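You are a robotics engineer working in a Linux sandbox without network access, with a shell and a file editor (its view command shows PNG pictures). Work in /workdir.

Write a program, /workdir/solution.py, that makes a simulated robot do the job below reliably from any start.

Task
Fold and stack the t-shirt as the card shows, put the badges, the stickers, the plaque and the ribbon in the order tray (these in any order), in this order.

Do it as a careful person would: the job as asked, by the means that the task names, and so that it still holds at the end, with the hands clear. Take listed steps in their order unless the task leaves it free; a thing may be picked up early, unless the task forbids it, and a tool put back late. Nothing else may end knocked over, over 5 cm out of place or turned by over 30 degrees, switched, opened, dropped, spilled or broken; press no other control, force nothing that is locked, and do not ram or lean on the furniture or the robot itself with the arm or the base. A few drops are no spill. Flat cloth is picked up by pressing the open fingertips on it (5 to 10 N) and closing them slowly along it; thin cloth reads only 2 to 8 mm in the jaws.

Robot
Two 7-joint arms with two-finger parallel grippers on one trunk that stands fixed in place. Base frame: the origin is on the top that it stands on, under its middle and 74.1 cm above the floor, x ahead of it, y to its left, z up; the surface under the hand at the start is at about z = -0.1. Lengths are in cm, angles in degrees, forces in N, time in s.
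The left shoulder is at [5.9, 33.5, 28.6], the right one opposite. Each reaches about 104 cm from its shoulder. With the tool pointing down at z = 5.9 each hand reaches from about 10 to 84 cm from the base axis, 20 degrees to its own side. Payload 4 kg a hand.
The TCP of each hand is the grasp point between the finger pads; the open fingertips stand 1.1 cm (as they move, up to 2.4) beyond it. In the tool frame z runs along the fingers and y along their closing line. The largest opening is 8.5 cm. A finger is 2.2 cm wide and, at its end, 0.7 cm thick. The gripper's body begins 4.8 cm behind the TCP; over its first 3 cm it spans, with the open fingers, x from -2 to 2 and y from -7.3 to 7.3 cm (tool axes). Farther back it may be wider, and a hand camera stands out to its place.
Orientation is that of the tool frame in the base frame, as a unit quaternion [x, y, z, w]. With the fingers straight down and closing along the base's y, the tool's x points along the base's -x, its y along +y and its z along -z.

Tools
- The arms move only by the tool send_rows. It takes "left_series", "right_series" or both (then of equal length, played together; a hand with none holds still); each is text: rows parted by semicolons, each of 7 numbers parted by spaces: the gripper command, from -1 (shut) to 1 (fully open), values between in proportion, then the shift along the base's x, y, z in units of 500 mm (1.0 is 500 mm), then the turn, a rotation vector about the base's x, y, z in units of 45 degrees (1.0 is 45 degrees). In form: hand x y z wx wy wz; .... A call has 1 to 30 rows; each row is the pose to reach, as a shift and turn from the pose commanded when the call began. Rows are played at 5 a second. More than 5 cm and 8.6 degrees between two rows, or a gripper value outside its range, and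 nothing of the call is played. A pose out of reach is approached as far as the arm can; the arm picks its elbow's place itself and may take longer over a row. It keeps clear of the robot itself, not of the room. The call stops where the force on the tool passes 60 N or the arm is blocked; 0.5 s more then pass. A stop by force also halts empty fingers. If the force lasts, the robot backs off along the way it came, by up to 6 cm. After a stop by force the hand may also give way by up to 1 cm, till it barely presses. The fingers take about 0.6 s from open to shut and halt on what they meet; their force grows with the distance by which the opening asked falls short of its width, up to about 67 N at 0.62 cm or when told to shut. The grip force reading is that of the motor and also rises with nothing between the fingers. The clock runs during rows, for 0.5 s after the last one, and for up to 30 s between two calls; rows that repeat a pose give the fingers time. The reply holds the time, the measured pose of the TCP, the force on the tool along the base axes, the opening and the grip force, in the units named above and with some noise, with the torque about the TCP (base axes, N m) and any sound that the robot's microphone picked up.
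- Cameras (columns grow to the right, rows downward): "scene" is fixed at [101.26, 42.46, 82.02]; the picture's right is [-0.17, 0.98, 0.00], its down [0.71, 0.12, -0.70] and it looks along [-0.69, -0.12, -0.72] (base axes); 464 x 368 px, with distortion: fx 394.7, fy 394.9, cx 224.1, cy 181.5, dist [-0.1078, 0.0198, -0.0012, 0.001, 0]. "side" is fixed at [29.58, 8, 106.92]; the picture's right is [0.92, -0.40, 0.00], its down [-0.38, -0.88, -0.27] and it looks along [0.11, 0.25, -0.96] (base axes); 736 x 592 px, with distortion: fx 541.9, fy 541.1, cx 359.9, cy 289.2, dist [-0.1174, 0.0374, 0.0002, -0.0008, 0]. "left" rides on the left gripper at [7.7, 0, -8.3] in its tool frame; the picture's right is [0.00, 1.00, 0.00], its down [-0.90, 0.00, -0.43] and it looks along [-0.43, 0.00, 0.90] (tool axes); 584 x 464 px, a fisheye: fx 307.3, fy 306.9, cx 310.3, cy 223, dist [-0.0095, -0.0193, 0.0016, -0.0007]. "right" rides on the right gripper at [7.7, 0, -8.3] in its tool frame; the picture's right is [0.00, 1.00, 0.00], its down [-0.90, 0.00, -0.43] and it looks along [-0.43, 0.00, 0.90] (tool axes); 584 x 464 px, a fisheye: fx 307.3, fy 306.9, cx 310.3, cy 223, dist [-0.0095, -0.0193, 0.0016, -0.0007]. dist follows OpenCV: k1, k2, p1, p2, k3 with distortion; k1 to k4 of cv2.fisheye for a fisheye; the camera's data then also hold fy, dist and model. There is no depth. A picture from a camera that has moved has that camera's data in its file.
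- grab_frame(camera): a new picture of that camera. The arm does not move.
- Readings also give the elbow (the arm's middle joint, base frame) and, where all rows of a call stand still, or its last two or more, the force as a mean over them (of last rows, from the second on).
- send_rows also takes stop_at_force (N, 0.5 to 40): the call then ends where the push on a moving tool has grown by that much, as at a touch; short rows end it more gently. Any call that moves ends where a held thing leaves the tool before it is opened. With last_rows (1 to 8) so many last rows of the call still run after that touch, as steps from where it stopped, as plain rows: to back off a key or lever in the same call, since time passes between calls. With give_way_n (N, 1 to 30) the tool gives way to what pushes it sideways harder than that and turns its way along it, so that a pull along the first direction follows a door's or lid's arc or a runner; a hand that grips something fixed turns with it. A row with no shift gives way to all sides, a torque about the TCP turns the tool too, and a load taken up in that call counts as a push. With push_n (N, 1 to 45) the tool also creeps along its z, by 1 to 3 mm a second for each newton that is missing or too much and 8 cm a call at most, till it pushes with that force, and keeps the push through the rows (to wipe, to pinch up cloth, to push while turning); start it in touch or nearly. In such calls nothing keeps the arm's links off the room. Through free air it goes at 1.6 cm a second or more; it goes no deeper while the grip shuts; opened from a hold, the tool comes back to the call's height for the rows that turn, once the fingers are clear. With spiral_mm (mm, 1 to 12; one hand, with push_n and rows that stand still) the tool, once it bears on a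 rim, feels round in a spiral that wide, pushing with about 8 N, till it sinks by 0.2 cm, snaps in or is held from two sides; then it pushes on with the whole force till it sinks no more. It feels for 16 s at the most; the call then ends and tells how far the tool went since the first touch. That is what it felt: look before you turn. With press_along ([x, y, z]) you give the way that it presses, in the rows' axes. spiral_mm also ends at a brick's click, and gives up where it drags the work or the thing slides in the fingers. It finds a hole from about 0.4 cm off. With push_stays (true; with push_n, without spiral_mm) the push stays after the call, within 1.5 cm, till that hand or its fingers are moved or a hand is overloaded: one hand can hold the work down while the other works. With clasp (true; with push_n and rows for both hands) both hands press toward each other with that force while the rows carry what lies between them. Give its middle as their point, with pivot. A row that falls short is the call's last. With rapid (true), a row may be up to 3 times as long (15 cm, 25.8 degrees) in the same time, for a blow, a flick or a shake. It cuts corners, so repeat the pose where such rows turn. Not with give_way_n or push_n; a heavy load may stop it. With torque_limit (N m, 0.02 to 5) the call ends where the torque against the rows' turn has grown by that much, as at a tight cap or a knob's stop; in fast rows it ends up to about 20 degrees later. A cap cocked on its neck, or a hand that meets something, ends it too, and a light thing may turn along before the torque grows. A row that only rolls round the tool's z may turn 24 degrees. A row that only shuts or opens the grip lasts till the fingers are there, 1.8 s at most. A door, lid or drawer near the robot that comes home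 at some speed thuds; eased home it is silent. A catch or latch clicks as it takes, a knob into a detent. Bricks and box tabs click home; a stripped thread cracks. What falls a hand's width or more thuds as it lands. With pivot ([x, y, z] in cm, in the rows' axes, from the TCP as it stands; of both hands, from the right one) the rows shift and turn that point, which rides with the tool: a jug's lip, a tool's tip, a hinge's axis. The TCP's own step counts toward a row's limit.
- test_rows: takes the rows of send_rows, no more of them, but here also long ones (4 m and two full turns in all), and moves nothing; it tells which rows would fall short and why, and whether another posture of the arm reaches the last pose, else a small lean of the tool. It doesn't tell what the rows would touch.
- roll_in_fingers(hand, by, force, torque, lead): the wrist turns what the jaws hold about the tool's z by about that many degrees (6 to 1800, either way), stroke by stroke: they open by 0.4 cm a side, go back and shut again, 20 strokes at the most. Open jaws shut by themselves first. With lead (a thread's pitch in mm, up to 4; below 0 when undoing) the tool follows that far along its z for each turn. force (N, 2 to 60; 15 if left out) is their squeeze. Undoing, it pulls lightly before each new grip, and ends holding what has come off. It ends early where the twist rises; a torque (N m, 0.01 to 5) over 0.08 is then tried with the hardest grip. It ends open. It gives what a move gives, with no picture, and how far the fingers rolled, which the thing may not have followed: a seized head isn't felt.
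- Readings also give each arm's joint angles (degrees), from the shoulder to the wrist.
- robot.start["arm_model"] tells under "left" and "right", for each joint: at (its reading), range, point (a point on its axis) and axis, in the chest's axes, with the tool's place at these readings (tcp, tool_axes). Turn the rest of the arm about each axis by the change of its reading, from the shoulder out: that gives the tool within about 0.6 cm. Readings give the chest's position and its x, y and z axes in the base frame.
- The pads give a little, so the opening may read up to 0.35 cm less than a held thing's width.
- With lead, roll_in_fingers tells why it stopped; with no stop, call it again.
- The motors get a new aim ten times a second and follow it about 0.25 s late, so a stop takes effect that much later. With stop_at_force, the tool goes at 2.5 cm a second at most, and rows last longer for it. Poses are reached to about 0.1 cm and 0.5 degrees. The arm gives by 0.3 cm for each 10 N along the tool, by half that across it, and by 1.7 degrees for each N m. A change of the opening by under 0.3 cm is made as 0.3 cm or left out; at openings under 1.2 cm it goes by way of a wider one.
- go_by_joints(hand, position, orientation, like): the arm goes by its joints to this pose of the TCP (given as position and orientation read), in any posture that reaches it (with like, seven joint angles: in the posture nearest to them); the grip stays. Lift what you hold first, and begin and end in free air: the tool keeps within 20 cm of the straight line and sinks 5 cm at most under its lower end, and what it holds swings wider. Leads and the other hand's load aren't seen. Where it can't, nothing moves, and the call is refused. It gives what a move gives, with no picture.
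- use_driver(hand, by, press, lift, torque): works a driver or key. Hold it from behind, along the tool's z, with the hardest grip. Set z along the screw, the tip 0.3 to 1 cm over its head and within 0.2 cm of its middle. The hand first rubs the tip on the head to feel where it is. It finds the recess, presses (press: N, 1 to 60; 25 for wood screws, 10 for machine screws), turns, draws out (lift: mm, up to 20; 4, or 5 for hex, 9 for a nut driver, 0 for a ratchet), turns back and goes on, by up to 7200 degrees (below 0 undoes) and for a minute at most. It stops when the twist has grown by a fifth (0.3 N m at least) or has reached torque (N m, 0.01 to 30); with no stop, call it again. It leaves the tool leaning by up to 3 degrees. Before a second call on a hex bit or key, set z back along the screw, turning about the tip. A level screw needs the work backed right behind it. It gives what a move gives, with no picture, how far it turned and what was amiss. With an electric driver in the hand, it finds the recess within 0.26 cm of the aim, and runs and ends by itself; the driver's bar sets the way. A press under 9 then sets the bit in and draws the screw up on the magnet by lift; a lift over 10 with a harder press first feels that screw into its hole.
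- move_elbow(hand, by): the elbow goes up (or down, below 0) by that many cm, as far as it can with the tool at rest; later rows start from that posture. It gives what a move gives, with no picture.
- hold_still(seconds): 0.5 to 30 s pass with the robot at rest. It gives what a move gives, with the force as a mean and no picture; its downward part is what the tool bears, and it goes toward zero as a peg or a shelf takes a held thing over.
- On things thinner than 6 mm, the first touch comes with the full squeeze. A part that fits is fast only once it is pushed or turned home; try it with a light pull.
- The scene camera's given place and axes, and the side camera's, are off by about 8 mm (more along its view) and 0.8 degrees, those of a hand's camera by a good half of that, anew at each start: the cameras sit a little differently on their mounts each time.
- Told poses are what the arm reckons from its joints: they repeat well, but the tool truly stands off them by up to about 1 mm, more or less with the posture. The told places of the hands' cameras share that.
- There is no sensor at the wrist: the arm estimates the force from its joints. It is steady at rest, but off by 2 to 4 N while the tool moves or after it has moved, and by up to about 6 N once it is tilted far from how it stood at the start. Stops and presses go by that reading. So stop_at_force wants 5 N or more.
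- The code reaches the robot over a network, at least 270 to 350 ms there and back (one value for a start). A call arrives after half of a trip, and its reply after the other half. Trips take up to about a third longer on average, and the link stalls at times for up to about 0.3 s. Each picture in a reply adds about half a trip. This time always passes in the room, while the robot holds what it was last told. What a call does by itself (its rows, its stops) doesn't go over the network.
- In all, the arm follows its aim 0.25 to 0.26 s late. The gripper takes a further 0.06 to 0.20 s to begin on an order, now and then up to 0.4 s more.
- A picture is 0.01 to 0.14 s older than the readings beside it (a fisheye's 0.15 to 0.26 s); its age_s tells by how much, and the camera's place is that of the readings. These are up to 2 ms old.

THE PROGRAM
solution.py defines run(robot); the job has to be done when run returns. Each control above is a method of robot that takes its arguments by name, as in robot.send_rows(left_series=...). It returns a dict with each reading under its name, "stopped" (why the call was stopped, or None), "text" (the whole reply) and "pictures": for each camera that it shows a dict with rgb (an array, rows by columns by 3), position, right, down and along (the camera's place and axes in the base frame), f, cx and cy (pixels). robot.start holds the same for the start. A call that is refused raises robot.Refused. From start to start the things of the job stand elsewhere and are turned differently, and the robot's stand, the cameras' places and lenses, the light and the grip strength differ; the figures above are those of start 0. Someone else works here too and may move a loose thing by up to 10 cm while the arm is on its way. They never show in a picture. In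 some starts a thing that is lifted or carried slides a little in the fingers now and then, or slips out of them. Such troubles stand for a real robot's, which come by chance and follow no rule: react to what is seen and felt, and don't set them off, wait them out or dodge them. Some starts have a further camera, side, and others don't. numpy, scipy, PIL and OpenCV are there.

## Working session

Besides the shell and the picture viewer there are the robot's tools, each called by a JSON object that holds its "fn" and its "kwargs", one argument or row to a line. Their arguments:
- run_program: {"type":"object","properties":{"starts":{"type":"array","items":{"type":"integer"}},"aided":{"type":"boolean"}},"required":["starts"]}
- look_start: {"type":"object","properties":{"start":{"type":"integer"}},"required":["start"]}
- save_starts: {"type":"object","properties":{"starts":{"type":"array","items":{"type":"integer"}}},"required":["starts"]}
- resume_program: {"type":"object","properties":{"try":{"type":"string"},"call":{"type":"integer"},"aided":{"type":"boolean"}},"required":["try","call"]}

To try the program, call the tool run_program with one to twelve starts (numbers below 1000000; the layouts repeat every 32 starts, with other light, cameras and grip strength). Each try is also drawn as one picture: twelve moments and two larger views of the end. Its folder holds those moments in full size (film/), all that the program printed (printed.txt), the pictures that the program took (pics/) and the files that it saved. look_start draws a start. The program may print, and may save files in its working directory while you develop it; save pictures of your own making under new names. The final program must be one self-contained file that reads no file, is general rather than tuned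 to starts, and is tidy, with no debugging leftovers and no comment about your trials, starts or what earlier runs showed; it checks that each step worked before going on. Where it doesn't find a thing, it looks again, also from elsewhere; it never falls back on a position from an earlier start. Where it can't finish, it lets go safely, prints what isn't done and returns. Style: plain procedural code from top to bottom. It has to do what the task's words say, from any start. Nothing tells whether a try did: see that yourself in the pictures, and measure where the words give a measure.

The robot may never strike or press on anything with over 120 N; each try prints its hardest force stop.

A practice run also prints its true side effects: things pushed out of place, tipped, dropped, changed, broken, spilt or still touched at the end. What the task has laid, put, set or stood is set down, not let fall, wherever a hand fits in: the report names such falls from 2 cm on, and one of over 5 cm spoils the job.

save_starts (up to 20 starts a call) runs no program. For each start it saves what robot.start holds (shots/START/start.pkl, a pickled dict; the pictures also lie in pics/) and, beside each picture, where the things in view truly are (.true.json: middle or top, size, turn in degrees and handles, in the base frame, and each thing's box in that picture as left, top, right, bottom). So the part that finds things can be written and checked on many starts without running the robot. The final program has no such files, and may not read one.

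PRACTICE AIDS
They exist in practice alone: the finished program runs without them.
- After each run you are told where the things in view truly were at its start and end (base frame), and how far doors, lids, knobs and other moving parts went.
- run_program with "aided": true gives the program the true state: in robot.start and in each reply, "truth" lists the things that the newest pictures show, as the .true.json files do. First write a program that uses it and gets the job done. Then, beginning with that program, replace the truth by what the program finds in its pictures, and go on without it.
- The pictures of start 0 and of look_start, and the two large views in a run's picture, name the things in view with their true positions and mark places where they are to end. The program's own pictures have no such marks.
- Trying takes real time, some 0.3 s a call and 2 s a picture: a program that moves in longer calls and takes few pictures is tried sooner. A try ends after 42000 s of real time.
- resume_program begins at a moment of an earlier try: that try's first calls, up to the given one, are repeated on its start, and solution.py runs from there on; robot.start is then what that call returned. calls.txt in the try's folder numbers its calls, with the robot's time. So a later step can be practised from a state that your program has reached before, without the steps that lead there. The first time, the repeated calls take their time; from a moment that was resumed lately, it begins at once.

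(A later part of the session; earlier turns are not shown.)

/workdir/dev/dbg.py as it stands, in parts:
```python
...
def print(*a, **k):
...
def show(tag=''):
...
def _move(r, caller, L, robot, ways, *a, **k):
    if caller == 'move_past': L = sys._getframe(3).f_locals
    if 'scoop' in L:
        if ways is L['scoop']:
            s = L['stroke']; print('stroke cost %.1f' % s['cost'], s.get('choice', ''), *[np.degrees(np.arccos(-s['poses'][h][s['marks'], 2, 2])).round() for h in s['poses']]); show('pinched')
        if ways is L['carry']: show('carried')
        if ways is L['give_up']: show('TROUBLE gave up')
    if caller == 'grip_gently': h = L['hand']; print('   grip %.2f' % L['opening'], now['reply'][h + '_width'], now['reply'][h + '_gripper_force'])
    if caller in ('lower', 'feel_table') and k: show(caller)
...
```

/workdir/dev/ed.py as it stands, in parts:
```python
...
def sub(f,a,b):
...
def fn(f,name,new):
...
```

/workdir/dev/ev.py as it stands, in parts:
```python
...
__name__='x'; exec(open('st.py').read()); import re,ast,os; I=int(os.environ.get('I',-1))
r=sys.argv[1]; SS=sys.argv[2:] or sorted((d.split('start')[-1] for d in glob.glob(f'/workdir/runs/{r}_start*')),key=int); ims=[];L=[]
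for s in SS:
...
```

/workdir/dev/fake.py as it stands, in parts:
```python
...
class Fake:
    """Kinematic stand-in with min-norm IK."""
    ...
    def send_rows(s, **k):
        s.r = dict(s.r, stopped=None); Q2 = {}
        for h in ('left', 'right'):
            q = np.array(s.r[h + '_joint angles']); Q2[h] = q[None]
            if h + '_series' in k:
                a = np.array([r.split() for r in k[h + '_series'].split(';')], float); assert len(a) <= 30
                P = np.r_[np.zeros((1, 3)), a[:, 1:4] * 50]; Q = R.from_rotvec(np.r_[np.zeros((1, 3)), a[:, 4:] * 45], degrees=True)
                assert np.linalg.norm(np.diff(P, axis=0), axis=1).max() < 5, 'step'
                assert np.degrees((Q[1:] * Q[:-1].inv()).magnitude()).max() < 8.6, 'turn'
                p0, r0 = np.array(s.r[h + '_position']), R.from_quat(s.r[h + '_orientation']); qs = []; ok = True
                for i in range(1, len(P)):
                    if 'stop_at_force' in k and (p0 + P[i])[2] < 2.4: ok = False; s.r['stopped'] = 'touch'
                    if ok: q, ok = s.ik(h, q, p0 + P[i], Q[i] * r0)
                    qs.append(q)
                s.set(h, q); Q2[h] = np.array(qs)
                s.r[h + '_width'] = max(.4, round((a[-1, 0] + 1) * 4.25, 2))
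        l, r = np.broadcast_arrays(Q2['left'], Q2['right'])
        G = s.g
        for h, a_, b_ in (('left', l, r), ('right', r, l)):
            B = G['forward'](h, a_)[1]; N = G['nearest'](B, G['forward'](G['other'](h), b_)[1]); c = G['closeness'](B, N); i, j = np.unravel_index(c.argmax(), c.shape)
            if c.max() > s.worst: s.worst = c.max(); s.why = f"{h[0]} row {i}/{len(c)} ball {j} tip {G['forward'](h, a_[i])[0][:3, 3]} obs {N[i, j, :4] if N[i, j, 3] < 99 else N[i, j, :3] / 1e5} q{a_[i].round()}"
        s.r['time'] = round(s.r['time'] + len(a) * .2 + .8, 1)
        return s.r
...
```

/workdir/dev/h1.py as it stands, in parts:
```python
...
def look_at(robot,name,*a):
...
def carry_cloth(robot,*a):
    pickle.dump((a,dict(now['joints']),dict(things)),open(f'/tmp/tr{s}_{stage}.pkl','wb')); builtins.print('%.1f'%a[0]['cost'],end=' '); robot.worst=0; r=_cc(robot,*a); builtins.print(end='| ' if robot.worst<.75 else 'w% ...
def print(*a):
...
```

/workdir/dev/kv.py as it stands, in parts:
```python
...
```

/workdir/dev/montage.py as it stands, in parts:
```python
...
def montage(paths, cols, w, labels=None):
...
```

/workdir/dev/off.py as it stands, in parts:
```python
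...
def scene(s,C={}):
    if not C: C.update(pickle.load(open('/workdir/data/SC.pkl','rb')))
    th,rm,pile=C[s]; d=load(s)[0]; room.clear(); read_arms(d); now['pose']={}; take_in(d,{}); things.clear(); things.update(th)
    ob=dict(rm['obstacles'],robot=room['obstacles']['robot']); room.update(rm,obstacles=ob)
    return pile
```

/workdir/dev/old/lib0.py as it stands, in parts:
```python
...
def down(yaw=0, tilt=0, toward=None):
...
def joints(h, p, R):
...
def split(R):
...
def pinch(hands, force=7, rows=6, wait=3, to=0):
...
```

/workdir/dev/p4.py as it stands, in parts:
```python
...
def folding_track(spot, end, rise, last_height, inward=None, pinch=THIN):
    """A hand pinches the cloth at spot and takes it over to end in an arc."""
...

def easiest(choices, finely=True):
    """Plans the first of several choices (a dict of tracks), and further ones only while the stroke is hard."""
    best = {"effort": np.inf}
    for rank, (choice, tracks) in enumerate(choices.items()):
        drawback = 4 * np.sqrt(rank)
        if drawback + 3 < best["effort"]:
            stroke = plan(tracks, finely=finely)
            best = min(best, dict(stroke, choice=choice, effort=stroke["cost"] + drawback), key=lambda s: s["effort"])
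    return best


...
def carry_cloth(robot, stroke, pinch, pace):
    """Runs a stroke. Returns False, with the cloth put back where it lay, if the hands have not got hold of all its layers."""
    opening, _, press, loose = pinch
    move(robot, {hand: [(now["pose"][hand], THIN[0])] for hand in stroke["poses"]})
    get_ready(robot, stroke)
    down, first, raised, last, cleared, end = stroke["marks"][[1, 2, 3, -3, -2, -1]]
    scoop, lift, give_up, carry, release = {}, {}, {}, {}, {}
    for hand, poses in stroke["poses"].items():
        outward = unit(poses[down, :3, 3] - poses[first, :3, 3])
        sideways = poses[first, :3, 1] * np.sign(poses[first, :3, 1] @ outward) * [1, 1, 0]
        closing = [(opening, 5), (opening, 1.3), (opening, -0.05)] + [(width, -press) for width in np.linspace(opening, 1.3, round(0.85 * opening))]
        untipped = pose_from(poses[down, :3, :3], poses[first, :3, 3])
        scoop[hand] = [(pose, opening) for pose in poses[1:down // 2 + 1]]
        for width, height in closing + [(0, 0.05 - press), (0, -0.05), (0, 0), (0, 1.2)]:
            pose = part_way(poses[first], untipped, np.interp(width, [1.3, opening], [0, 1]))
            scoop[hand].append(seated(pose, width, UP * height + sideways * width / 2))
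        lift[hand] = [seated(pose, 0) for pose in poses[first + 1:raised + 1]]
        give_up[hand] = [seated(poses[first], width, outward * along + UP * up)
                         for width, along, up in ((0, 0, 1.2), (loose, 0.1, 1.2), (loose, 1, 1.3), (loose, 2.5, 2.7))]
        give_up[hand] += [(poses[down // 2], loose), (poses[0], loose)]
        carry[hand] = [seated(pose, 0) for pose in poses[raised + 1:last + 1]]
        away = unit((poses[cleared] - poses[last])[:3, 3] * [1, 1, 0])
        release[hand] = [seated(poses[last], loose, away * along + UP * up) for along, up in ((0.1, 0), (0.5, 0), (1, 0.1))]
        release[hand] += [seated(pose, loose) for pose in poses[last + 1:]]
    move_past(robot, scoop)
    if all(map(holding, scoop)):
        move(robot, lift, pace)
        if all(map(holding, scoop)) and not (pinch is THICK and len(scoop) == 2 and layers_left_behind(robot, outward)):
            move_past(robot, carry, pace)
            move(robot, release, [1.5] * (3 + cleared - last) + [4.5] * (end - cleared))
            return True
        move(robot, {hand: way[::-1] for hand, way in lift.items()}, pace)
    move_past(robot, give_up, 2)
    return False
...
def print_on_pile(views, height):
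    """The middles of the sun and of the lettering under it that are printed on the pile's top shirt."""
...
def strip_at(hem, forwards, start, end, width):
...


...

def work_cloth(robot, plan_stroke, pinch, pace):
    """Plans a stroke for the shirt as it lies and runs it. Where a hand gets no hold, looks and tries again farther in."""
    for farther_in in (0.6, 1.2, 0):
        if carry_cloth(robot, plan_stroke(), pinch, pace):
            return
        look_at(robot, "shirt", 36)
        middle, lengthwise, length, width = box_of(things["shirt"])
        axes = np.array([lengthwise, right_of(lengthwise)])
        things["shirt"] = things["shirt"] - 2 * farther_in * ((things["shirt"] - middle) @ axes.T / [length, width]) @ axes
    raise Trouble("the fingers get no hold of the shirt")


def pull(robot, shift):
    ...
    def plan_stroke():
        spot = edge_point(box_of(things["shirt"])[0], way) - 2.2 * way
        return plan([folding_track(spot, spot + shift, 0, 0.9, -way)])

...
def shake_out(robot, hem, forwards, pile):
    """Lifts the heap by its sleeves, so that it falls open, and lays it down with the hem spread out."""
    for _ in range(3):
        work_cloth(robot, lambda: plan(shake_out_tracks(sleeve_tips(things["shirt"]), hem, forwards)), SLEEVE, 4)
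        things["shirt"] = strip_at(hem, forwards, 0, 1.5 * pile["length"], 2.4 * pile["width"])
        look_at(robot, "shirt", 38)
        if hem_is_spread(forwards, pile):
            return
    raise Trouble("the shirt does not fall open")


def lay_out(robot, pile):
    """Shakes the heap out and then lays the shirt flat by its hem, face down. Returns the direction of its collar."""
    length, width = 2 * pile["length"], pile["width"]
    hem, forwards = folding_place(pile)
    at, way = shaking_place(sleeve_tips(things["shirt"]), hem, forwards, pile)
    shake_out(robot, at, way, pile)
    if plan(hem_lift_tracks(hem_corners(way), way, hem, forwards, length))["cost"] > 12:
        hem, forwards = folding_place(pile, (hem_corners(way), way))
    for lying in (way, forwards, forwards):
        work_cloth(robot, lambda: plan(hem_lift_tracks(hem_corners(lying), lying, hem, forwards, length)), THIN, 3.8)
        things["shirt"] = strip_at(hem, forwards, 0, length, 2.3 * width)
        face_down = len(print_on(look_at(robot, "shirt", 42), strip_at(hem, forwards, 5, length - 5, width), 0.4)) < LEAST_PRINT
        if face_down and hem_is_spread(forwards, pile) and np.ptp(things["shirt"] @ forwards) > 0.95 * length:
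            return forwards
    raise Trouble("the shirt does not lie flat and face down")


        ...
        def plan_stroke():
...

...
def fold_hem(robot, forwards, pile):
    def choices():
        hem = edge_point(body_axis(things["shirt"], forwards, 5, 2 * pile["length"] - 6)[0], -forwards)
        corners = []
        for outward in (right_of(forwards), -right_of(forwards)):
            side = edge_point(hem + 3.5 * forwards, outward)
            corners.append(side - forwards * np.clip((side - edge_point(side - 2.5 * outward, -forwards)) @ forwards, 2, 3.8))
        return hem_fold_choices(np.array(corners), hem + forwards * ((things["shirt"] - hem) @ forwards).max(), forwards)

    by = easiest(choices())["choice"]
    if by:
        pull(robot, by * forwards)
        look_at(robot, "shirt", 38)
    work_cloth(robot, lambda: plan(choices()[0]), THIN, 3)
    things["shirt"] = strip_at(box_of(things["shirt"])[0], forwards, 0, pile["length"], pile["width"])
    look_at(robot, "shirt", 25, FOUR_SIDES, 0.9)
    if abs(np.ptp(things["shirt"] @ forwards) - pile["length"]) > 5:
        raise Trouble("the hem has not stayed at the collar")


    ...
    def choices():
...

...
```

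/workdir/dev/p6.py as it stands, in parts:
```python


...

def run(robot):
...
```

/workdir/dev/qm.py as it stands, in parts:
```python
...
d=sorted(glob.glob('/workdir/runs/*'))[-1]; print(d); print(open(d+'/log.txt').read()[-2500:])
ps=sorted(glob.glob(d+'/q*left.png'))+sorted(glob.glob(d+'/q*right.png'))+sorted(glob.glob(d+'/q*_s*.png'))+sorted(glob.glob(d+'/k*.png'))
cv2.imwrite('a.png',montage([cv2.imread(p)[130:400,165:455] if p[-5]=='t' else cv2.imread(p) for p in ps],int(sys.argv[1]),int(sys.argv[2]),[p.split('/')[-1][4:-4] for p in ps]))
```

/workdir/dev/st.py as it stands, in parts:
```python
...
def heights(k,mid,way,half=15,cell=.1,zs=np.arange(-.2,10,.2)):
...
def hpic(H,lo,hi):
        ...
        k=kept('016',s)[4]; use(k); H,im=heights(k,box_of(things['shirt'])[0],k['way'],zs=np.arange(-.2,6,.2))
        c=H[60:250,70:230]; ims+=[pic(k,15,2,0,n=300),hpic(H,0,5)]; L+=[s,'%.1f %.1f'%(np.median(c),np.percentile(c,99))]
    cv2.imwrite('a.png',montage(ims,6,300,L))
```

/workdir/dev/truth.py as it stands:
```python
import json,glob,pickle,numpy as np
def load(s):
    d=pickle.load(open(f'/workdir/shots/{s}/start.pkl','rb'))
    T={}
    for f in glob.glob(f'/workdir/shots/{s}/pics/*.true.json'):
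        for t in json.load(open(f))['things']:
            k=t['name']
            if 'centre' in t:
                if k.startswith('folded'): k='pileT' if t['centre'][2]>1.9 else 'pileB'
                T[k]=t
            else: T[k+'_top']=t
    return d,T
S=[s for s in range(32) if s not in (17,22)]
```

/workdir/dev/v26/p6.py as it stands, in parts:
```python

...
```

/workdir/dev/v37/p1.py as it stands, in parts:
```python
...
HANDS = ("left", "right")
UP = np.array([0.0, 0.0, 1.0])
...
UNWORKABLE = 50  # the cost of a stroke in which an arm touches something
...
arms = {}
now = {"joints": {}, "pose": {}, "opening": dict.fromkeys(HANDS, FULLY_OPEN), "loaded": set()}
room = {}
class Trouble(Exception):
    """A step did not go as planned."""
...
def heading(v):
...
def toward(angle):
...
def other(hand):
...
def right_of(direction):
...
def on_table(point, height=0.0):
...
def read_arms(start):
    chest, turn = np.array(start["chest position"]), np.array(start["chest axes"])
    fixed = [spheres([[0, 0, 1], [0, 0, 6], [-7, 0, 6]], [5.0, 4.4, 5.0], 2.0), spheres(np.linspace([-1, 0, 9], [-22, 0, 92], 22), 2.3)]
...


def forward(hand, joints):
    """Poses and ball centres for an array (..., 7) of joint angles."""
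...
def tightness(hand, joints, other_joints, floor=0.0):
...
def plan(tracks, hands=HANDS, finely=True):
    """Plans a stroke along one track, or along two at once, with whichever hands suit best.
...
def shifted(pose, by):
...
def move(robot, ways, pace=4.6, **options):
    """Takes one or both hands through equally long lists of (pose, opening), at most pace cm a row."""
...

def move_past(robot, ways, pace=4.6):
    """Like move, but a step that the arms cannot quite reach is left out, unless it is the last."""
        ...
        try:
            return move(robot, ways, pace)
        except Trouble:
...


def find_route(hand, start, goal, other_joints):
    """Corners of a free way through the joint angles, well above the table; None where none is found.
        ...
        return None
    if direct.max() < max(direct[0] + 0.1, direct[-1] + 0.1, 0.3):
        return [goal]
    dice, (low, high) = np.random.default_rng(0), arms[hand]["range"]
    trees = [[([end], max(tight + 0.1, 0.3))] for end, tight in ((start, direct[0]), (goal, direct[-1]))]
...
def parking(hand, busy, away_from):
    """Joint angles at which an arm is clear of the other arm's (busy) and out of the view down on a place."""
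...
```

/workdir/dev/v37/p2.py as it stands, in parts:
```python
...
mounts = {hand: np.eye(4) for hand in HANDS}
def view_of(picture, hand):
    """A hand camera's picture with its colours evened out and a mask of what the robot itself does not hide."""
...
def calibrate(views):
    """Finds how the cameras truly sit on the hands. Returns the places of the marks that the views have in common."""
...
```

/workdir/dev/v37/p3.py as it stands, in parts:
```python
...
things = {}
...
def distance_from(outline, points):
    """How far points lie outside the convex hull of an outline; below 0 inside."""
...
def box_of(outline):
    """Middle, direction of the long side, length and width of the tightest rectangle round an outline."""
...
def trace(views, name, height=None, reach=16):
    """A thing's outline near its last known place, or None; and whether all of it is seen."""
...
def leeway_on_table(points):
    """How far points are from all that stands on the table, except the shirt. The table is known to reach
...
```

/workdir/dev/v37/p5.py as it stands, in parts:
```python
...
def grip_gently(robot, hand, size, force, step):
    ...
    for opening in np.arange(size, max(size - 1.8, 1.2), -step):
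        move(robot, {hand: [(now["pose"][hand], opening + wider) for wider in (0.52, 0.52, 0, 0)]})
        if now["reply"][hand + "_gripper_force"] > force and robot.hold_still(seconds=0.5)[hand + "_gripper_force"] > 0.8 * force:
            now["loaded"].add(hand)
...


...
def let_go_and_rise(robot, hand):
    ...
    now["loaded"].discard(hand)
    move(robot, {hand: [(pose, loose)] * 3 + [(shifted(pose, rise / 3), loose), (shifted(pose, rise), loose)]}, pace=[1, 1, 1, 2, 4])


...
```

View /workdir/dev/a.png

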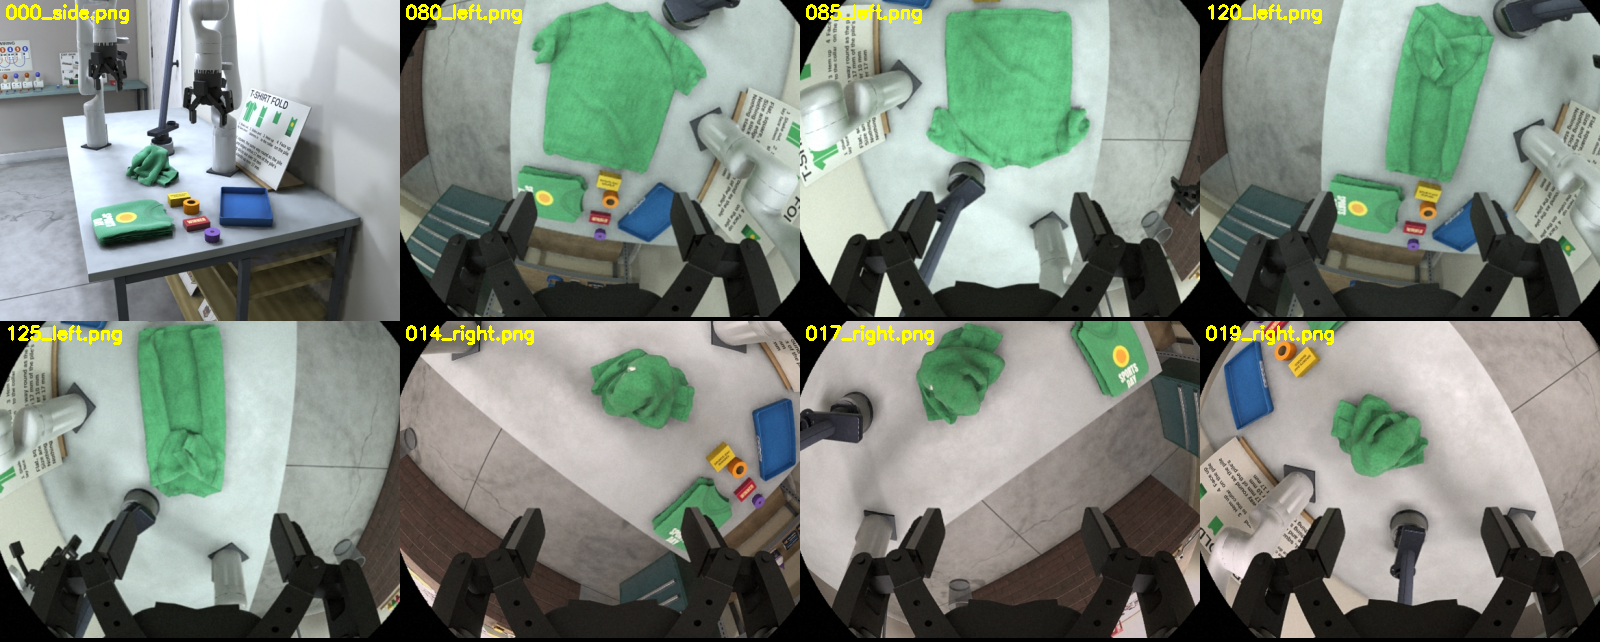

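```bash
cd /workdir/dev; cat off.py; grep -l "left the tool" ../data/*/log.txt ../runs/*/log.txt 2>/dev/null | sort -u | head; grep -h "left the tool" ../runs/*/log.txt | cut -c1-200 | head; cat ../runs/037_start1024/pics/000_scene.json; echo
cat > fin.py <<'E'
# fin.py run [starts]: first and last look at the pile from the saved pictures alone
__name__='x'; exec(open('st.py').read()); import json,os
def views_of(fs):
    V=[]
    for f in fs:
        p=json.load(open(f[:-3]+'json')); p['rgb']=cv2.imread(f)[...,::-1].copy(); h=f.split('_')[-1][:-4]
        v=view_of(p,h); v['rgb']=p['rgb']; V.append(v)
    return V
r=sys.argv[1]; SS=sys.argv[2:] or sorted((d.split('start')[-1] for d in glob.glob(f'/workdir/runs/{r}_start*')),key=int); ims=[];L=[]
read_arms(load(1)[0]); room['obstacles']['robot']=np.zeros((0,5)); forward=lambda h,q:(None,np.tile([0,0,1e4],(22,1))); now['joints']=dict.fromkeys(HANDS,0)
for s in SS:
    D=f'/workdir/runs/{r}_start{s}/pics'; D=D if os.path.exists(D+'/000_left.png') else D.replace('runs','data')
    fs=[f for f in sorted(glob.glob(D+'/*.png')) if f.endswith(('left.png','right.png')) and '/000' not in f]
    P=[json.load(open(f[:-3]+'json')) for f in fs]
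    tip=np.array([np.array(p['position'])+np.array(p['along'])*12.94+np.array(p['down'])*2.33 for p in P])
    G=[i for i in range(len(fs)-3) if np.ptp(tip[i:i+4],axis=0).max()<2.5]; i0=next(i for i in G if tip[i,2]<28)
    E=[i for i in G if i>i0+8 and np.linalg.norm((tip[i]-tip[i0])[:2])<6 and tip[i,2]>22]
    if not E: continue
    mounts.update({h:np.eye(4) for h in HANDS}); M=calibrate(views_of(fs[:10])); z=M[np.abs(M[:,2])<1.5,2]; room['table']=float(tip[i0:i0+4,2].mean()-25)
    V=views_of(fs[i0:i0+4]); things['pile']=on_table(tip[i0:i0+4].mean(0))+10*toward(np.arange(0,360,30.)); things['pile']=trace(V,'pile')[0]
    sun,let=print_on_pile(V,3.7); mid,al,_,_=box_of(things['pile']); f=max((al,-al,right_of(al),-right_of(al)),key=lambda w:w@(mid-let))
    pile=things['pile']; fold=mid-f*np.ptp(pile@f)/2; A=np.array([f,right_of(f),UP])
    V=views_of(fs[E[-1]:E[-1]+4]); k=dict(things=dict(things),room=dict(room),mounts=dict(mounts),views=V)
    H,im=heights(k,fold+11*f,f,half=14,zs=np.arange(2,10,.2)); out=trace(V,'pile',4.8)[0]
    im=cv2.resize(im,(420,420),interpolation=cv2.INTER_CUBIC); c=np.median(im[140:280,120:150,1]); im=np.clip((im*(130/c)-50)*1.6,0,255).astype('uint8')
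    for p in ((pile-fold)@A.T)[::3]: cv2.circle(im,(int((p[1]+14)*15),int((25-p[0])*15)),1,(255,0,255),-1)
    c=H[50:240,60:220]; ims+=[im,hpic(H,4,9)]; L+=[s,'%.1f %.1f'%(np.median(c),np.percentile(c,99.5))]
    try: off=((print_on_pile(V,6.7)-[sun,let])*A[:2]).sum(1).round(1)
    except Trouble: off=None
    print(s,'looks',len(E),'print off',off,'sticks out %.1f'%distance_from(pile,out).max())
cv2.imwrite('a.png',montage(ims,8,220,L))
E
OMP_NUM_THREADS=1 python3 fin.py 037
```

```text
# offline helpers
import glob,time,sys
for f in 'p1 p2 p3 p4 p5'.split(): exec(compile(open(f'/workdir/dev/{f}.py').read(),f+'.py','exec'))
from truth import load,S,pickle
from montage import montage
np.set_printoptions(precision=1,suppress=True,linewidth=200)
S11=[0,1,4,9,10,13,18,19,21,25,26,28]
def mk(p):
    h=p['hand']; M=p['pose']; z=M[:3,2]
    st=plan([[station(M[:3,3],heading(M[:3,1]),np.degrees(-z),5,5)]],[h]); now['joints'][h]=st['joints'][h][0]
    v=view_of(p,h); v['rgb']=p['rgb']; return v
def load11(s):
    D=pickle.load(open(f'/workdir/data/011_start{s}/data.pkl','rb')); T=load(s)[1]
    read_arms(D['start']); now['pose']={}; take_in(D['start'],{})
    V={'survey':[dict(view_of(D['start']['pictures'][h],h),rgb=D['start']['pictures'][h]['rgb']) for h in HANDS]}
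    mk(D['survey'][4])
    for k in D:
        if k!='start': V[k]=V.get(k,[])+[mk(p) for p in D[k]]
    room['table']=T['badges']['foot_top_z'][0]
    return V,T
def orth(v,g): return cv2.remap(v['rgb'],pixels_of(v,g).astype('f'),None,cv2.INTER_LINEAR)[::-1,:,::-1].copy()
def scene(s,C={}):
    if not C: C.update(pickle.load(open('/workdir/data/SC.pkl','rb')))
    th,rm,pile=C[s]; d=load(s)[0]; room.clear(); read_arms(d); now['pose']={}; take_in(d,{}); things.clear(); things.update(th)
    ob=dict(rm['obstacles'],robot=room['obstacles']['robot']); room.update(rm,obstacles=ob)
    return pile
../data/023_start1/log.txt
../data/023_start28/log.txt
../data/027_start385/log.txt
../data/027_start40/log.txt
../data/027_start71/log.txt
../data/031_start85/log.txt
../runs/023_start1/log.txt
../runs/023_start28/log.txt
../runs/027_start385/log.txt
../runs/027_start40/log.txt
Trying again: stopped in row 4 (right hand): the held thing left the tool; the commanded pose is now the measured one
Trying again: stopped in row 1 (right hand): the held thing left the tool; the commanded pose is now the measured one
[2284s t=687.4] TROUBLE stopped in row 4 (right hand): the held thing left the tool; the commanded pose is now the measured one l: [33.3 -2.1 21.4] Fz-0.1 w8.52 g0.1 r: [ 42.6 -36.7   0.4] Fz1.7 w4.16
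Trying again: stopped in row 4 (right hand): the held thing left the tool; the commanded pose is now the measured one
[2339s t=754.0] TROUBLE stopped in row 4 (right hand): the held thing left the tool; the commanded pose is now the measured one l: [33.3 -2.1 22.4] Fz-0.1 w8.52 g0.1 r: [ 42.6 -36.7   0.4] Fz1.3 w3.96
Trying again: stopped in row 4 (right hand): the held thing left the tool; the commanded pose is now the measured one
[2565s t=757.4] TROUBLE stopped in row 4 (right hand): the held thing left the tool; the commanded pose is now the measured one l: [33.3 -2.2 21.5] Fz1.7 w8.52 g0.0 r: [ 50.3 -73.7   0.1] Fz1.4 w4.08 
Trying again: stopped in row 4 (right hand): the held thing left the tool; the commanded pose is now the measured one
[2921s t=848.2] TROUBLE stopped in row 4 (right hand): the held thing left the tool; the commanded pose is now the measured one l: [40.5  4.9 21.5] Fz-2.0 w8.47 g0.1 r: [ 42.7 -39.3   0.1] Fz0.2 w4.16
Trying again: stopped in row 4 (right hand): the held thing left the tool; the commanded pose is now the measured one
{"position": [-6.11, -19.35, 82.53], "right": [0.8374, -0.5467, 0.0], "down": [-0.3887, -0.5954, -0.7032], "along": [0.3844, 0.5888, -0.711], "f": 452.6, "cx": 224.1, "cy": 181.5, "fy": 452.8, "dist": [-0.1078, 0.0198, -0.0012, 0.001, 0], "model": "radial", "age_s": 0.084}
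1026 looks 5 print off [ 1.5 -0.8] sticks out 2.1
1029 looks 5 print off [-0.3 -0.9] sticks out 1.8
1030 looks 5 print off [-0.2  1.6] sticks out 2.2
1032 looks 5 print off [-1.  -0.4] sticks out 1.4
1034 looks 5 print off [-0.2 -1.2] sticks out 2.3
1035 looks 3 print off [-0.6 -0.4] sticks out 1.7
1037 looks 5 print off [-0.   0.4] sticks out 1.4
1039 looks 5 print off [-0.5  0.5] sticks out 1.3
1043 looks 5 print off [ 1.3 -1.5] sticks out 1.9
1052 looks 5 print off [-1.2 -0.2] sticks out 2.4
```

View /workdir/dev/a.png

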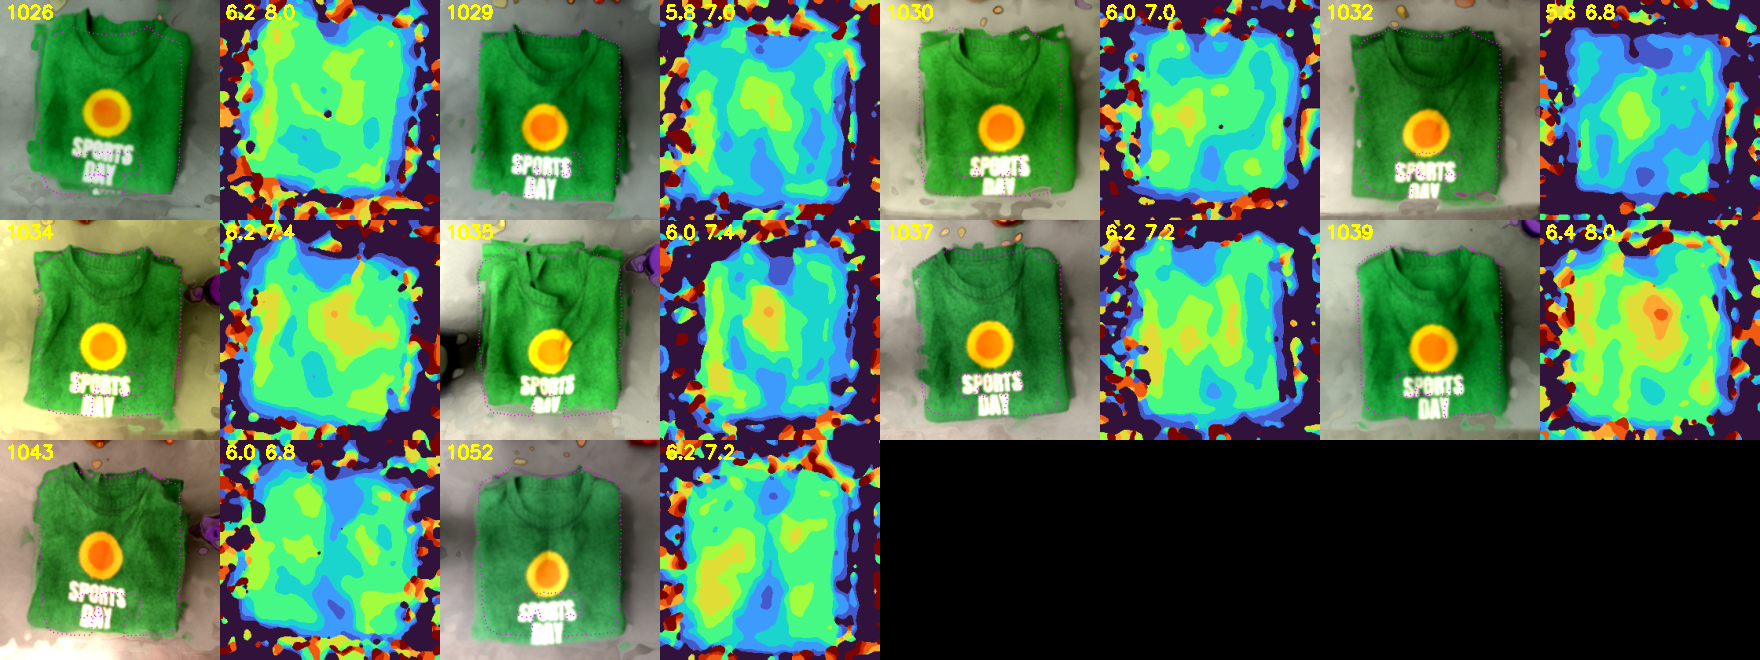

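```bash
cd /workdir/dev; cat > rp.py <<'E'
# rp.py run start: replays the current p*.py against a run's saved pictures with a kinematic robot
exec(open('kv.py').read()); exec(open('p6.py').read()); from fake import Fake
import json,os,traceback
r,s=sys.argv[1],int(sys.argv[2]); D=f'/workdir/data/{r}_start{s}/pics'
def rd(f): p=json.load(open(f[:-3]+'json')); p['rgb']=cv2.imread(f)[...,::-1].copy(); return {k:np.array(v) if isinstance(v,list) else v for k,v in p.items()}
fs=iter([f for f in sorted(glob.glob(D+'/*.png')) if '/000' not in f])
def snap(robot,hand):
    f=next(fs); h=f.split('_')[-1][:-4]; p=rd(f); M=now['pose'][hand]; e=np.linalg.norm(M[:3,3]+M[:3,:3]@[7.7,0,-10.7]-p['position'])
    if h!=hand or e>1: print('   diverges',f[-14:],hand,e.round(1))
    return view_of(p,h)
_go=go
def go(robot,hand,joints,splits=2):
    if os.environ.get('V'):
        q=np.linspace(now['joints'][hand],joints,5); P=forward(hand,q)[0]; print('   go',hand,joints.round(),P[-1,:3,3],'tilt',np.degrees(np.arccos(-P[:,2,2])).round(),'tight',tightness(hand,q,now['joints'][other(hand)]).round(1))
    _go(robot,hand,joints,splits)
_cc=carry_cloth
def carry_cloth(robot,*a):
    print('stroke %.1f'%a[0]['cost'],a[0].get('choice','')); pickle.dump((a,dict(now['joints']),dict(things),dict(room)),open(f'/tmp/last{s}.pkl','wb')); return _cc(robot,*a)
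_bp=best_place
def best_place(*a): x=_bp(*a); print('place',x[0],heading(x[1]).round()); return x
try: run(Fake(s,globals()))
except StopIteration: print('out of pictures')
E
cat truth.py
```

```text
import json,glob,pickle,numpy as np
def load(s):
    d=pickle.load(open(f'/workdir/shots/{s}/start.pkl','rb'))
    T={}
    for f in glob.glob(f'/workdir/shots/{s}/pics/*.true.json'):
        for t in json.load(open(f))['things']:
            k=t['name']
            if 'centre' in t:
                if k.startswith('folded'): k='pileT' if t['centre'][2]>1.9 else 'pileB'
                T[k]=t
            else: T[k+'_top']=t
    return d,T
S=[s for s in range(32) if s not in (17,22)]
```

{"fn": "save_starts", "kwargs": {
  "starts": [1024,1050]
}}

```text
shots/1024: start.pkl, pics/000_scene.true.json, pics/000_right.true.json, pics/000_left.true.json, pics/000_side.true.json
shots/1050: start.pkl, pics/000_scene.true.json, pics/000_right.true.json, pics/000_left.true.json, pics/000_side.true.json
```

```bash
cd /workdir/dev; export OMP_NUM_THREADS=1; V=1 python3 rp.py 037 1024 > /tmp/o1 2>&1 & python3 rp.py 037 1050 > /tmp/o2 2>&1; wait; tail -32 /tmp/o1; cat /tmp/o2 | tail -30; grep -h "     go " ../data/0{27,31}*/log.txt | awk '{print $2,$3}' | sort | uniq -c
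```

```text
place [16.  25.7  0.1] -70.0
place [19.5 18.8  0.1] -70.0
stroke 4.0 
   go left [  4.   1.  -9. 138.   1.  49.  -4.] [22.6 29.2 14.1] tilt [1. 4. 6. 6. 7.] tight [0. 0. 0. 0. 0.]
   go right [ 71.  26.  -3. 101.   1.  52. -85.] [18.9  9.4 14.1] tilt [0. 0. 1. 1. 1.] tight [0. 0. 0. 0. 0.]
   go right [ 130.  -25.    0.  100.    0.  100. -120.] [ -4.1 -21.2  41.6] tilt [1. 2. 3. 4. 5.] tight [0. 0. 0. 0. 0.]
   go left [51.  5. -8. 83.  2. 92. 90.] [25.2  3.7 38.1] tilt [2. 2. 1. 1. 1.] tight [0. 0. 0. 0. 0.]
stroke 0.9 
   go left [ 20.   8.   1. 129.  -0.  43. 139.] [32.  23.6 14.1] tilt [1. 1. 1. 1. 1.] tight [0. 0. 0. 0. 0.]
   go right [  86.  -24.   -0.  100.   -1.  100. -119.] [  6.5 -17.3  41.7] tilt [5. 5. 5. 5. 5.] tight [0. 0. 0. 0. 0.]
   go right [ 86.  29.  -4.  96.   2.  54. 112.] [ 7.1 13.6 14.1] tilt [5. 4. 3. 2. 1.] tight [0. 0. 0. 0. 0.]
   go left [-26.   5.   0. 112.   0.  63. 120.] [34.5 46.8 22.9] tilt [4. 3. 2. 1. 0.] tight [0. 0. 0. 0. 0.]
   go right [ 43.  32. -15.  71.  13. 105. 127.] [32.9 -6.7 28.2] tilt [11.  6. 11. 19. 28.] tight [0.1 0.  0.  0.  0. ]
   go right [ 53.  17. -19.  62.   6. 101. 119.] [23.5  5.5 42.1] tilt [28. 21. 14.  7.  1.] tight [0. 0. 0. 0. 0.]
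   diverges /082_right.png right 3.5
   diverges /084_right.png right 2.2
   diverges /087_right.png right 4.0
   diverges /089_right.png right 5.0
stroke 1.5 1.6
   go left [-51. -16. -42. 133.  17.  47.  89.] [29.2 44.9 22.8] tilt [ 0.  5. 12. 19. 26.] tight [0. 0. 0. 0. 0.]
   go left [ 49.  -1. -38. 133.  20.  57. -77.] [16.3 15.5 18.1] tilt [26. 23. 20. 19. 19.] tight [0. 0. 0. 0. 0.]
   go left [ 73.  11. -24.  99.   8.  56. -31.] [  4.4 -12.4  27.6] tilt [19. 13. 10. 11. 15.] tight [0. 0. 0. 0. 0.]
   go left [ 65.  30. -23.  98.  12.  54. -32.] [ 12.  -12.3  14.1] tilt [15. 12.  8.  5.  2.] tight [0.  0.  0.  0.2 0.8]
   go right [  74.   15.   18.   63.   -4.   97. -120.] [27.2  6.2 42.9] tilt [1. 2. 3. 4. 6.] tight [0.8 0.6 0.3 0.1 0. ]
   go right [ 81.  -3.  38.  78.  17.  46. -27.] [53.3  0.8 62. ] tilt [ 6. 20. 34. 47. 60.] tight [0. 0. 0. 0. 0.]
   go right [125.   6.  33.  56.  18.  25. -68.] [ 4.1 31.7 88.5] tilt [60. 69. 78. 87. 95.] tight [0. 0. 0. 0. 0.]
   go right [113.  15.  13.  75.  -5.  80.  11.] [-5.3 13.9 36.1] tilt [95. 74. 53. 31. 10.] tight [0. 0. 0. 0. 0.]
   go right [106.  30.  19.  96.  -9.  50.  35.] [ 4.1 16.5 14.1] tilt [10.  9.  8.  7.  6.] tight [0. 0. 0. 0. 0.]
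   go right [ 76.  21.  -2. 118.  -9.  63.   6.] [ 6.1 -8.9 13.6] tilt [17. 16. 17. 19. 23.] tight [0.2 0.  0.  0.  0. ]
   go right [ 13. -12.   0. 128.   0.  64.   0.] [ 25.  -28.5  22.6] tilt [23. 17. 11.  6.  0.] tight [0. 0. 0. 0. 0.]
   go left [47.  3. -5. 85.  1. 92. 86.] [27.2  7.  38.1] tilt [7. 3. 1. 1. 1.] tight [0. 0. 0. 0. 0.]
out of pictures
place [40.1 26.2  0.1] -131.0
place [21.1 15.5  0.1] -41.0
stroke 0.1 
   diverges s/054_left.png left 1.4
   diverges s/057_left.png left 1.2
   diverges s/060_left.png left 1.2
   diverges s/062_left.png left 1.2
stroke 0.4 
stroke 1.5 1.6
stroke 0.0 1.6
stroke 14.1 
out of pictures
      2 left 0
      2 left 1
     20 left 2
      4 right 0
      4 right 1
     92 right 2
```

```bash
cd /workdir/dev; python3 - <<'E'
from ed import *
fn('p1.py','travel','''
def journeys(goals, attempt):
    """Ways to take the hands to their goals one after the other, if need be with one of them making room first.
    Each is a list of (hand, joint angles), and comes with a measure of how awkward it is."""
    goals = [(h, joints) for h, joints in goals.items() if np.abs(joints - now["joints"][h]).max() > 0.5]
    orders = list(itertools.permutations(goals))
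    if len(goals) == 2:
        orders += [(None,) + order for order in orders]
    for order in orders:
        at, legs, awkward = dict(now["joints"]), [], -len(goals)
        for step in order:
            if step is None:
                first, goal = order[1]
                step = other(first), parking(other(first), np.linspace(at[first], goal, 6), forward(first, goal)[0][:3, 3])
            hand, goal = step
            route = find_route(hand, at[hand], goal, at[other(hand)], attempt)
            if route is None:
                break
            at[hand] = goal
            legs += [(hand, corner) for corner in route]
            tilted = 1 + forward(hand, np.array(route))[0][:, 2, 2]
            awkward += np.sum(1 + 6 * tilted + 6 * tightness(hand, np.array(route), at[other(hand)]) ** 2)
        else:
            yield awkward, legs
            if awkward < 2:
                return


def travel(robot, goals):
    """Takes empty hands through free air to their goals (joint angles). Where the robot declines a way, seeks another."""
    for attempt in range(4):
        _, legs = min(journeys(goals, attempt), key=lambda journey: journey[0], default=(0, None))
        try:
            if legs is not None:
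                for hand, corner in legs:
                    go(robot, hand, corner)
                return
        except Trouble:
            if now["reply"]["stopped"]:
                raise
    raise Trouble("there is no free way for the arms")
''')
sub('p1.py','def find_route(hand, start, goal, other_joints):','def find_route(hand, start, goal, other_joints, attempt):')
sub('p1.py','''    if direct.max() < max(direct[0] + 0.1, direct[-1] + 0.1, 0.3):
        return [goal]
    dice, (low, high) = np.random.default_rng(0), arms[hand]["range"]''','''    if attempt < 2 and direct.max() < max(direct[0] + 0.1, direct[-1] + 0.1, 0.3):
        return [goal]
    dice, (low, high) = np.random.default_rng(attempt), arms[hand]["range"]''')
E
export OMP_NUM_THREADS=1; V=1 python3 rp.py 037 1024 2>&1 | tail -12
cat > x.py <<'E'
exec(open('kv.py').read())
a,J,th,rm=pickle.load(open('/tmp/last1050.pkl','rb')); read_arms(load(1050)[0]); things.update(th); room.update(rm); now['joints'].update(J)
m,f,l,w=box_of(things['shirt']); f=f*np.sign(f@toward(-131.))
for by in (0,3,5,7,10): print(by,leeway_on_table(things['shirt']+by*f).min(), leeway_on_table(strip_at(m-f*l/2,f,0,l,18.5)+by*f).min())
print({n:cKDTree(things[n][:,:2]).query(things['shirt'][:,:2])[0].min().round(1) for n in things})
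s=a[0]
for h in s['poses']: P=s['poses'][h][s['marks'][:3]]; print(h,P[:,:3,3],np.degrees(np.arccos(-P[:,2,2])),distance_from(things['badges'],P[:,:3,3]))
print(box_of(things['badges']),load(1050)[1]['badges'])
E
python3 x.py
```

```text
   diverges /082_right.png right 3.5
   diverges /084_right.png right 2.2
   diverges /087_right.png right 4.0
   diverges /089_right.png right 5.0
stroke 1.5 1.6
   go right [105.  31.  16.  99.  -6.  58.  38.] [ 4.2  8.2 11.6] tilt [1. 2. 4. 6. 8.] tight [0. 0. 0. 0. 0.]
   go right [106.  30.  19.  96.  -9.  50.  35.] [ 4.1 16.5 14.1] tilt [8. 5. 3. 3. 6.] tight [0. 0. 0. 0. 0.]
   go left [ 65.  30. -23.  98.  12.  54. -32.] [ 12.  -12.3  14.1] tilt [0. 2. 2. 1. 2.] tight [0. 0. 0. 0. 0.]
   go right [ 76.  21.  -2. 118.  -9.  63.   6.] [ 6.1 -8.9 13.6] tilt [17. 16. 17. 19. 23.] tight [0.2 0.  0.  0.  0. ]
   go right [ 13. -12.   0. 128.   0.  64.   0.] [ 25.  -28.5  22.6] tilt [23. 17. 11.  6.  0.] tight [0. 0. 0. 0. 0.]
   go left [47.  3. -5. 85.  1. 92. 86.] [27.2  7.  38.1] tilt [7. 3. 1. 1. 1.] tight [0. 0. 0. 0. 0.]
out of pictures
0 1.8716353170706341 0.8785704648701991
3 0.9289997639569085 -0.1109061439382435
5 -0.03306207700902419 0.10995700699257949
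7 -0.6623636372564183 0.2610422093409275
10 -0.4975412503640797 0.05902583286961516
{'pile': np.float64(5.0), 'tray': np.float64(10.4), 'shirt': np.float64(0.0), 'ribbon': np.float64(25.4), 'plaque': np.float64(17.7), 'stickers': np.float64(8.1), 'badges': np.float64(1.9)}
left [[34.4 32.3 14.1]
 [34.3 32.2  0.1]
 [33.1 30.8  0.1]] [6.1 1.1 0.9] [2.5 2.6 4.5]
right [[45.4 22.8 14.1]
 [45.4 22.8  0.1]
 [44.2 21.2  0.1]] [ 6.5  9.8 10.7] [8.5 8.5 8.7]
(array([39.6, 33.6,  0.1]), array([-0.7,  0.7,  0. ]), 6.505385398864746, 4.242643356323242) {'name': 'badges', 'centre': [39.6, 33.4, 0.8], 'size': [6.6, 4.2, 3.0], 'yaw': 136.0, 'tilt': 0, 'foot_top_z': [-0.7, 2.3], 'box': [187, 119, 251, 187]}
```

```bash
cd /workdir/dev; python3 - <<'E'
from ed import *
sub('p4.py','''def easiest(choices, finely=True):''','''def plan_pinch(tracks, finely=True):
    """Plans a stroke that begins with a pinch. It costs more where an outer finger comes down close to another thing."""
    fingers = np.array([down[:3] - 1.9 * toward(down[3]) for _, down, *_ in tracks if down[2] < room["table"] + 1]).reshape(-1, 3)
    leeway = min(distance_from(things[name], fingers).min(initial=np.inf) for name in things if name != "shirt")
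    stroke, cramped = plan(tracks, finely=finely), UNWORKABLE * max((3.4 - leeway) / 2.4, 0) ** 3
    return dict(stroke, cost=stroke["cost"] + cramped, cramped=cramped)


def easiest(choices, finely=True):''')
sub('p4.py','''            stroke = plan(tracks, finely=finely)
            best''','''            stroke = plan_pinch(tracks, finely)
            best''')
for a in ('plan([folding_track(spot, spot + shift','plan(shake_out_tracks','plan(hem_lift_tracks','plan(choices()[0])'):
    sub('p4.py',a,a.replace('plan(','plan_pinch('))
fn('p4.py','work_cloth','''
def shrunk(outline, by):
    middle, lengthwise, length, width = box_of(outline)
    axes = np.array([lengthwise, right_of(lengthwise)])
    return outline - 2 * by * ((outline - middle) @ axes.T / [length, width]) @ axes


def work_cloth(robot, plan_stroke, pinch, pace):
    """Plans a stroke for the shirt as it lies and runs it. Where the fingers have no room or get no hold, they go farther in."""
    measured = things["shirt"]
    for farther_in, bearable in ((0, 8), (0.6, 10), (1.2, 15), (2, UNWORKABLE)):
        things["shirt"] = shrunk(measured, farther_in)
        stroke = plan_stroke()
        if stroke["cramped"] < bearable:
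            if carry_cloth(robot, stroke, pinch, pace):
                return
            look_at(robot, "shirt", 36)
            measured = things["shirt"]
    raise Trouble("the fingers get no hold of the shirt")
''')
sub('p1.py','def move_past(robot, ways, pace=4.6):','def move_past(robot, ways, pace=4.6, **options):')
sub('p1.py','return move(robot, ways, pace)','return move(robot, ways, pace, **options)')
sub('p4.py','''    scoop, lift, give_up, carry, release = {}, {}, {}, {}, {}
''','''    approach, scoop, lift, give_up, carry, release = {}, {}, {}, {}, {}, {}
''')
sub('p4.py','''        scoop[hand] = [(pose, opening) for pose in poses[1:down // 2 + 1]]
''','''        scoop[hand] = []
''')
sub('p4.py','''        lift[hand] = [seated''','''        approach[hand] = [(pose, opening) for pose in poses[:down // 2 + 1]] + [scoop[hand].pop(0)]
        lift[hand] = [seated''')
sub('p4.py','''    move_past(robot, scoop)
''','''    move_past(robot, approach)
    move(robot, {hand: [way.pop(0)] for hand, way in scoop.items()}, stop_at_force=20)
    if now["reply"]["stopped"]:
        move_past(robot, {hand: way[::-1] for hand, way in approach.items()})
        return False
    move_past(robot, scoop)
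''')
sub('p1.py','def move_past(robot, ways, pace=4.6, **options):','def move_past(robot, ways, pace=4.6):')
sub('p1.py','return move(robot, ways, pace, **options)','return move(robot, ways, pace)')
sub('p5.py','''        move(robot, {hand: [(now["pose"][hand], opening + wider) for wider in (0.52, 0.52, 0, 0)]})
''','''        with contextlib.suppress(Trouble):  # a thing that the fingers barely touch may be reported as lost
            move(robot, {hand: [(now["pose"][hand], opening + wider) for wider in (0.52, 0.52, 0, 0)]})
''')
sub('p5.py','''    move(robot, {hand: [(pose, loose)] * 3 + [(shifted(pose, rise / 3), loose), (shifted(pose, rise), loose)]}, pace=[1, 1, 1, 2, 4])
''','''    with contextlib.suppress(Trouble):  # a thing that is let go may be reported as lost
        move(robot, {hand: [(pose, loose)] * 3 + [(shifted(pose, rise / 2), loose)]}, pace=2)
    move(robot, {hand: [(shifted(pose, rise), loose)]}, pace=3)
''')
sub('dbg.py','''s.get('choice', ''),''','''s.get('choice', ''), 'cramped %.1f' % s.get('cramped', 0),''')
sub('dbg.py','''        if ways is L['carry']''','''        if k: show('TROUBLE guard' if now['reply']['stopped'] else 'guard')
        if ways is L['carry']''')
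sub('h1.py',"""builtins.print('%.1f'%a[0]['cost'],end=' ')""","""builtins.print('%.1f'%a[0]['cost']+(' c%.0f'%a[0]['cramped'] if a[0].get('cramped',0)>1 else '')+' in'*bool(sys._getframe(1).f_locals.get('farther_in')),end=' ')""")
sub('fake.py',"if 'stop_at_force' in k and (p0 + P[i])[2] < 2.4:","if k.get('stop_at_force', 99) < 15 and (p0 + P[i])[2] < 2.4:")
E
sed -n '/^def carry_cloth/,/^# ---/p' p4.py; NEW=1 timeout 570 bash h1.sh
```

```text
def carry_cloth(robot, stroke, pinch, pace):
    """Runs a stroke. Returns False, with the cloth put back where it lay, if the hands have not got hold of all its layers."""
    opening, _, press, loose = pinch
    move(robot, {hand: [(now["pose"][hand], THIN[0])] for hand in stroke["poses"]})
    get_ready(robot, stroke)
    down, first, raised, last, cleared, end = stroke["marks"][[1, 2, 3, -3, -2, -1]]
    approach, scoop, lift, give_up, carry, release = {}, {}, {}, {}, {}, {}
    for hand, poses in stroke["poses"].items():
        outward = unit(poses[down, :3, 3] - poses[first, :3, 3])
        sideways = poses[first, :3, 1] * np.sign(poses[first, :3, 1] @ outward) * [1, 1, 0]
        closing = [(opening, 5), (opening, 1.3), (opening, -0.05)] + [(width, -press) for width in np.linspace(opening, 1.3, round(0.85 * opening))]
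        untipped = pose_from(poses[down, :3, :3], poses[first, :3, 3])
        scoop[hand] = []
        for width, height in closing + [(0, 0.05 - press), (0, -0.05), (0, 0), (0, 1.2)]:
            pose = part_way(poses[first], untipped, np.interp(width, [1.3, opening], [0, 1]))
            scoop[hand].append(seated(pose, width, UP * height + sideways * width / 2))
        approach[hand] = [(pose, opening) for pose in poses[:down // 2 + 1]] + [scoop[hand].pop(0)]
        lift[hand] = [seated(pose, 0) for pose in poses[first + 1:raised + 1]]
        give_up[hand] = [seated(poses[first], width, outward * along + UP * up)
                         for width, along, up in ((0, 0, 1.2), (loose, 0.1, 1.2), (loose, 1, 1.3), (loose, 2.5, 2.7))]
        give_up[hand] += [(poses[down // 2], loose), (poses[0], loose)]
        carry[hand] = [seated(pose, 0) for pose in poses[raised + 1:last + 1]]
        away = unit((poses[cleared] - poses[last])[:3, 3] * [1, 1, 0])
        release[hand] = [seated(poses[last], loose, away * along + UP * up) for along, up in ((0.1, 0), (0.5, 0), (1, 0.1))]
        release[hand] += [seated(pose, loose) for pose in poses[last + 1:]]
    move_past(robot, approach)
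    move(robot, {hand: [way.pop(0)] for hand, way in scoop.items()}, stop_at_force=20)
    if now["reply"]["stopped"]:
        move_past(robot, {hand: way[::-1] for hand, way in approach.items()})
        return False
    move_past(robot, scoop)
    if all(map(holding, scoop)):
        move(robot, lift, pace)
        if all(map(holding, scoop)) and not (pinch is THICK and len(scoop) == 2 and layers_left_behind(robot, outward)):
            move_past(robot, carry, pace)
            move(robot, release, [1.5] * (3 + cleared - last) + [4.5] * (end - cleared))
            return True
        move(robot, {hand: way[::-1] for hand, way in lift.items()}, pace)
    move_past(robot, give_up, 2)
    return False


# ---------------------------------------------------------------- the shirt
```

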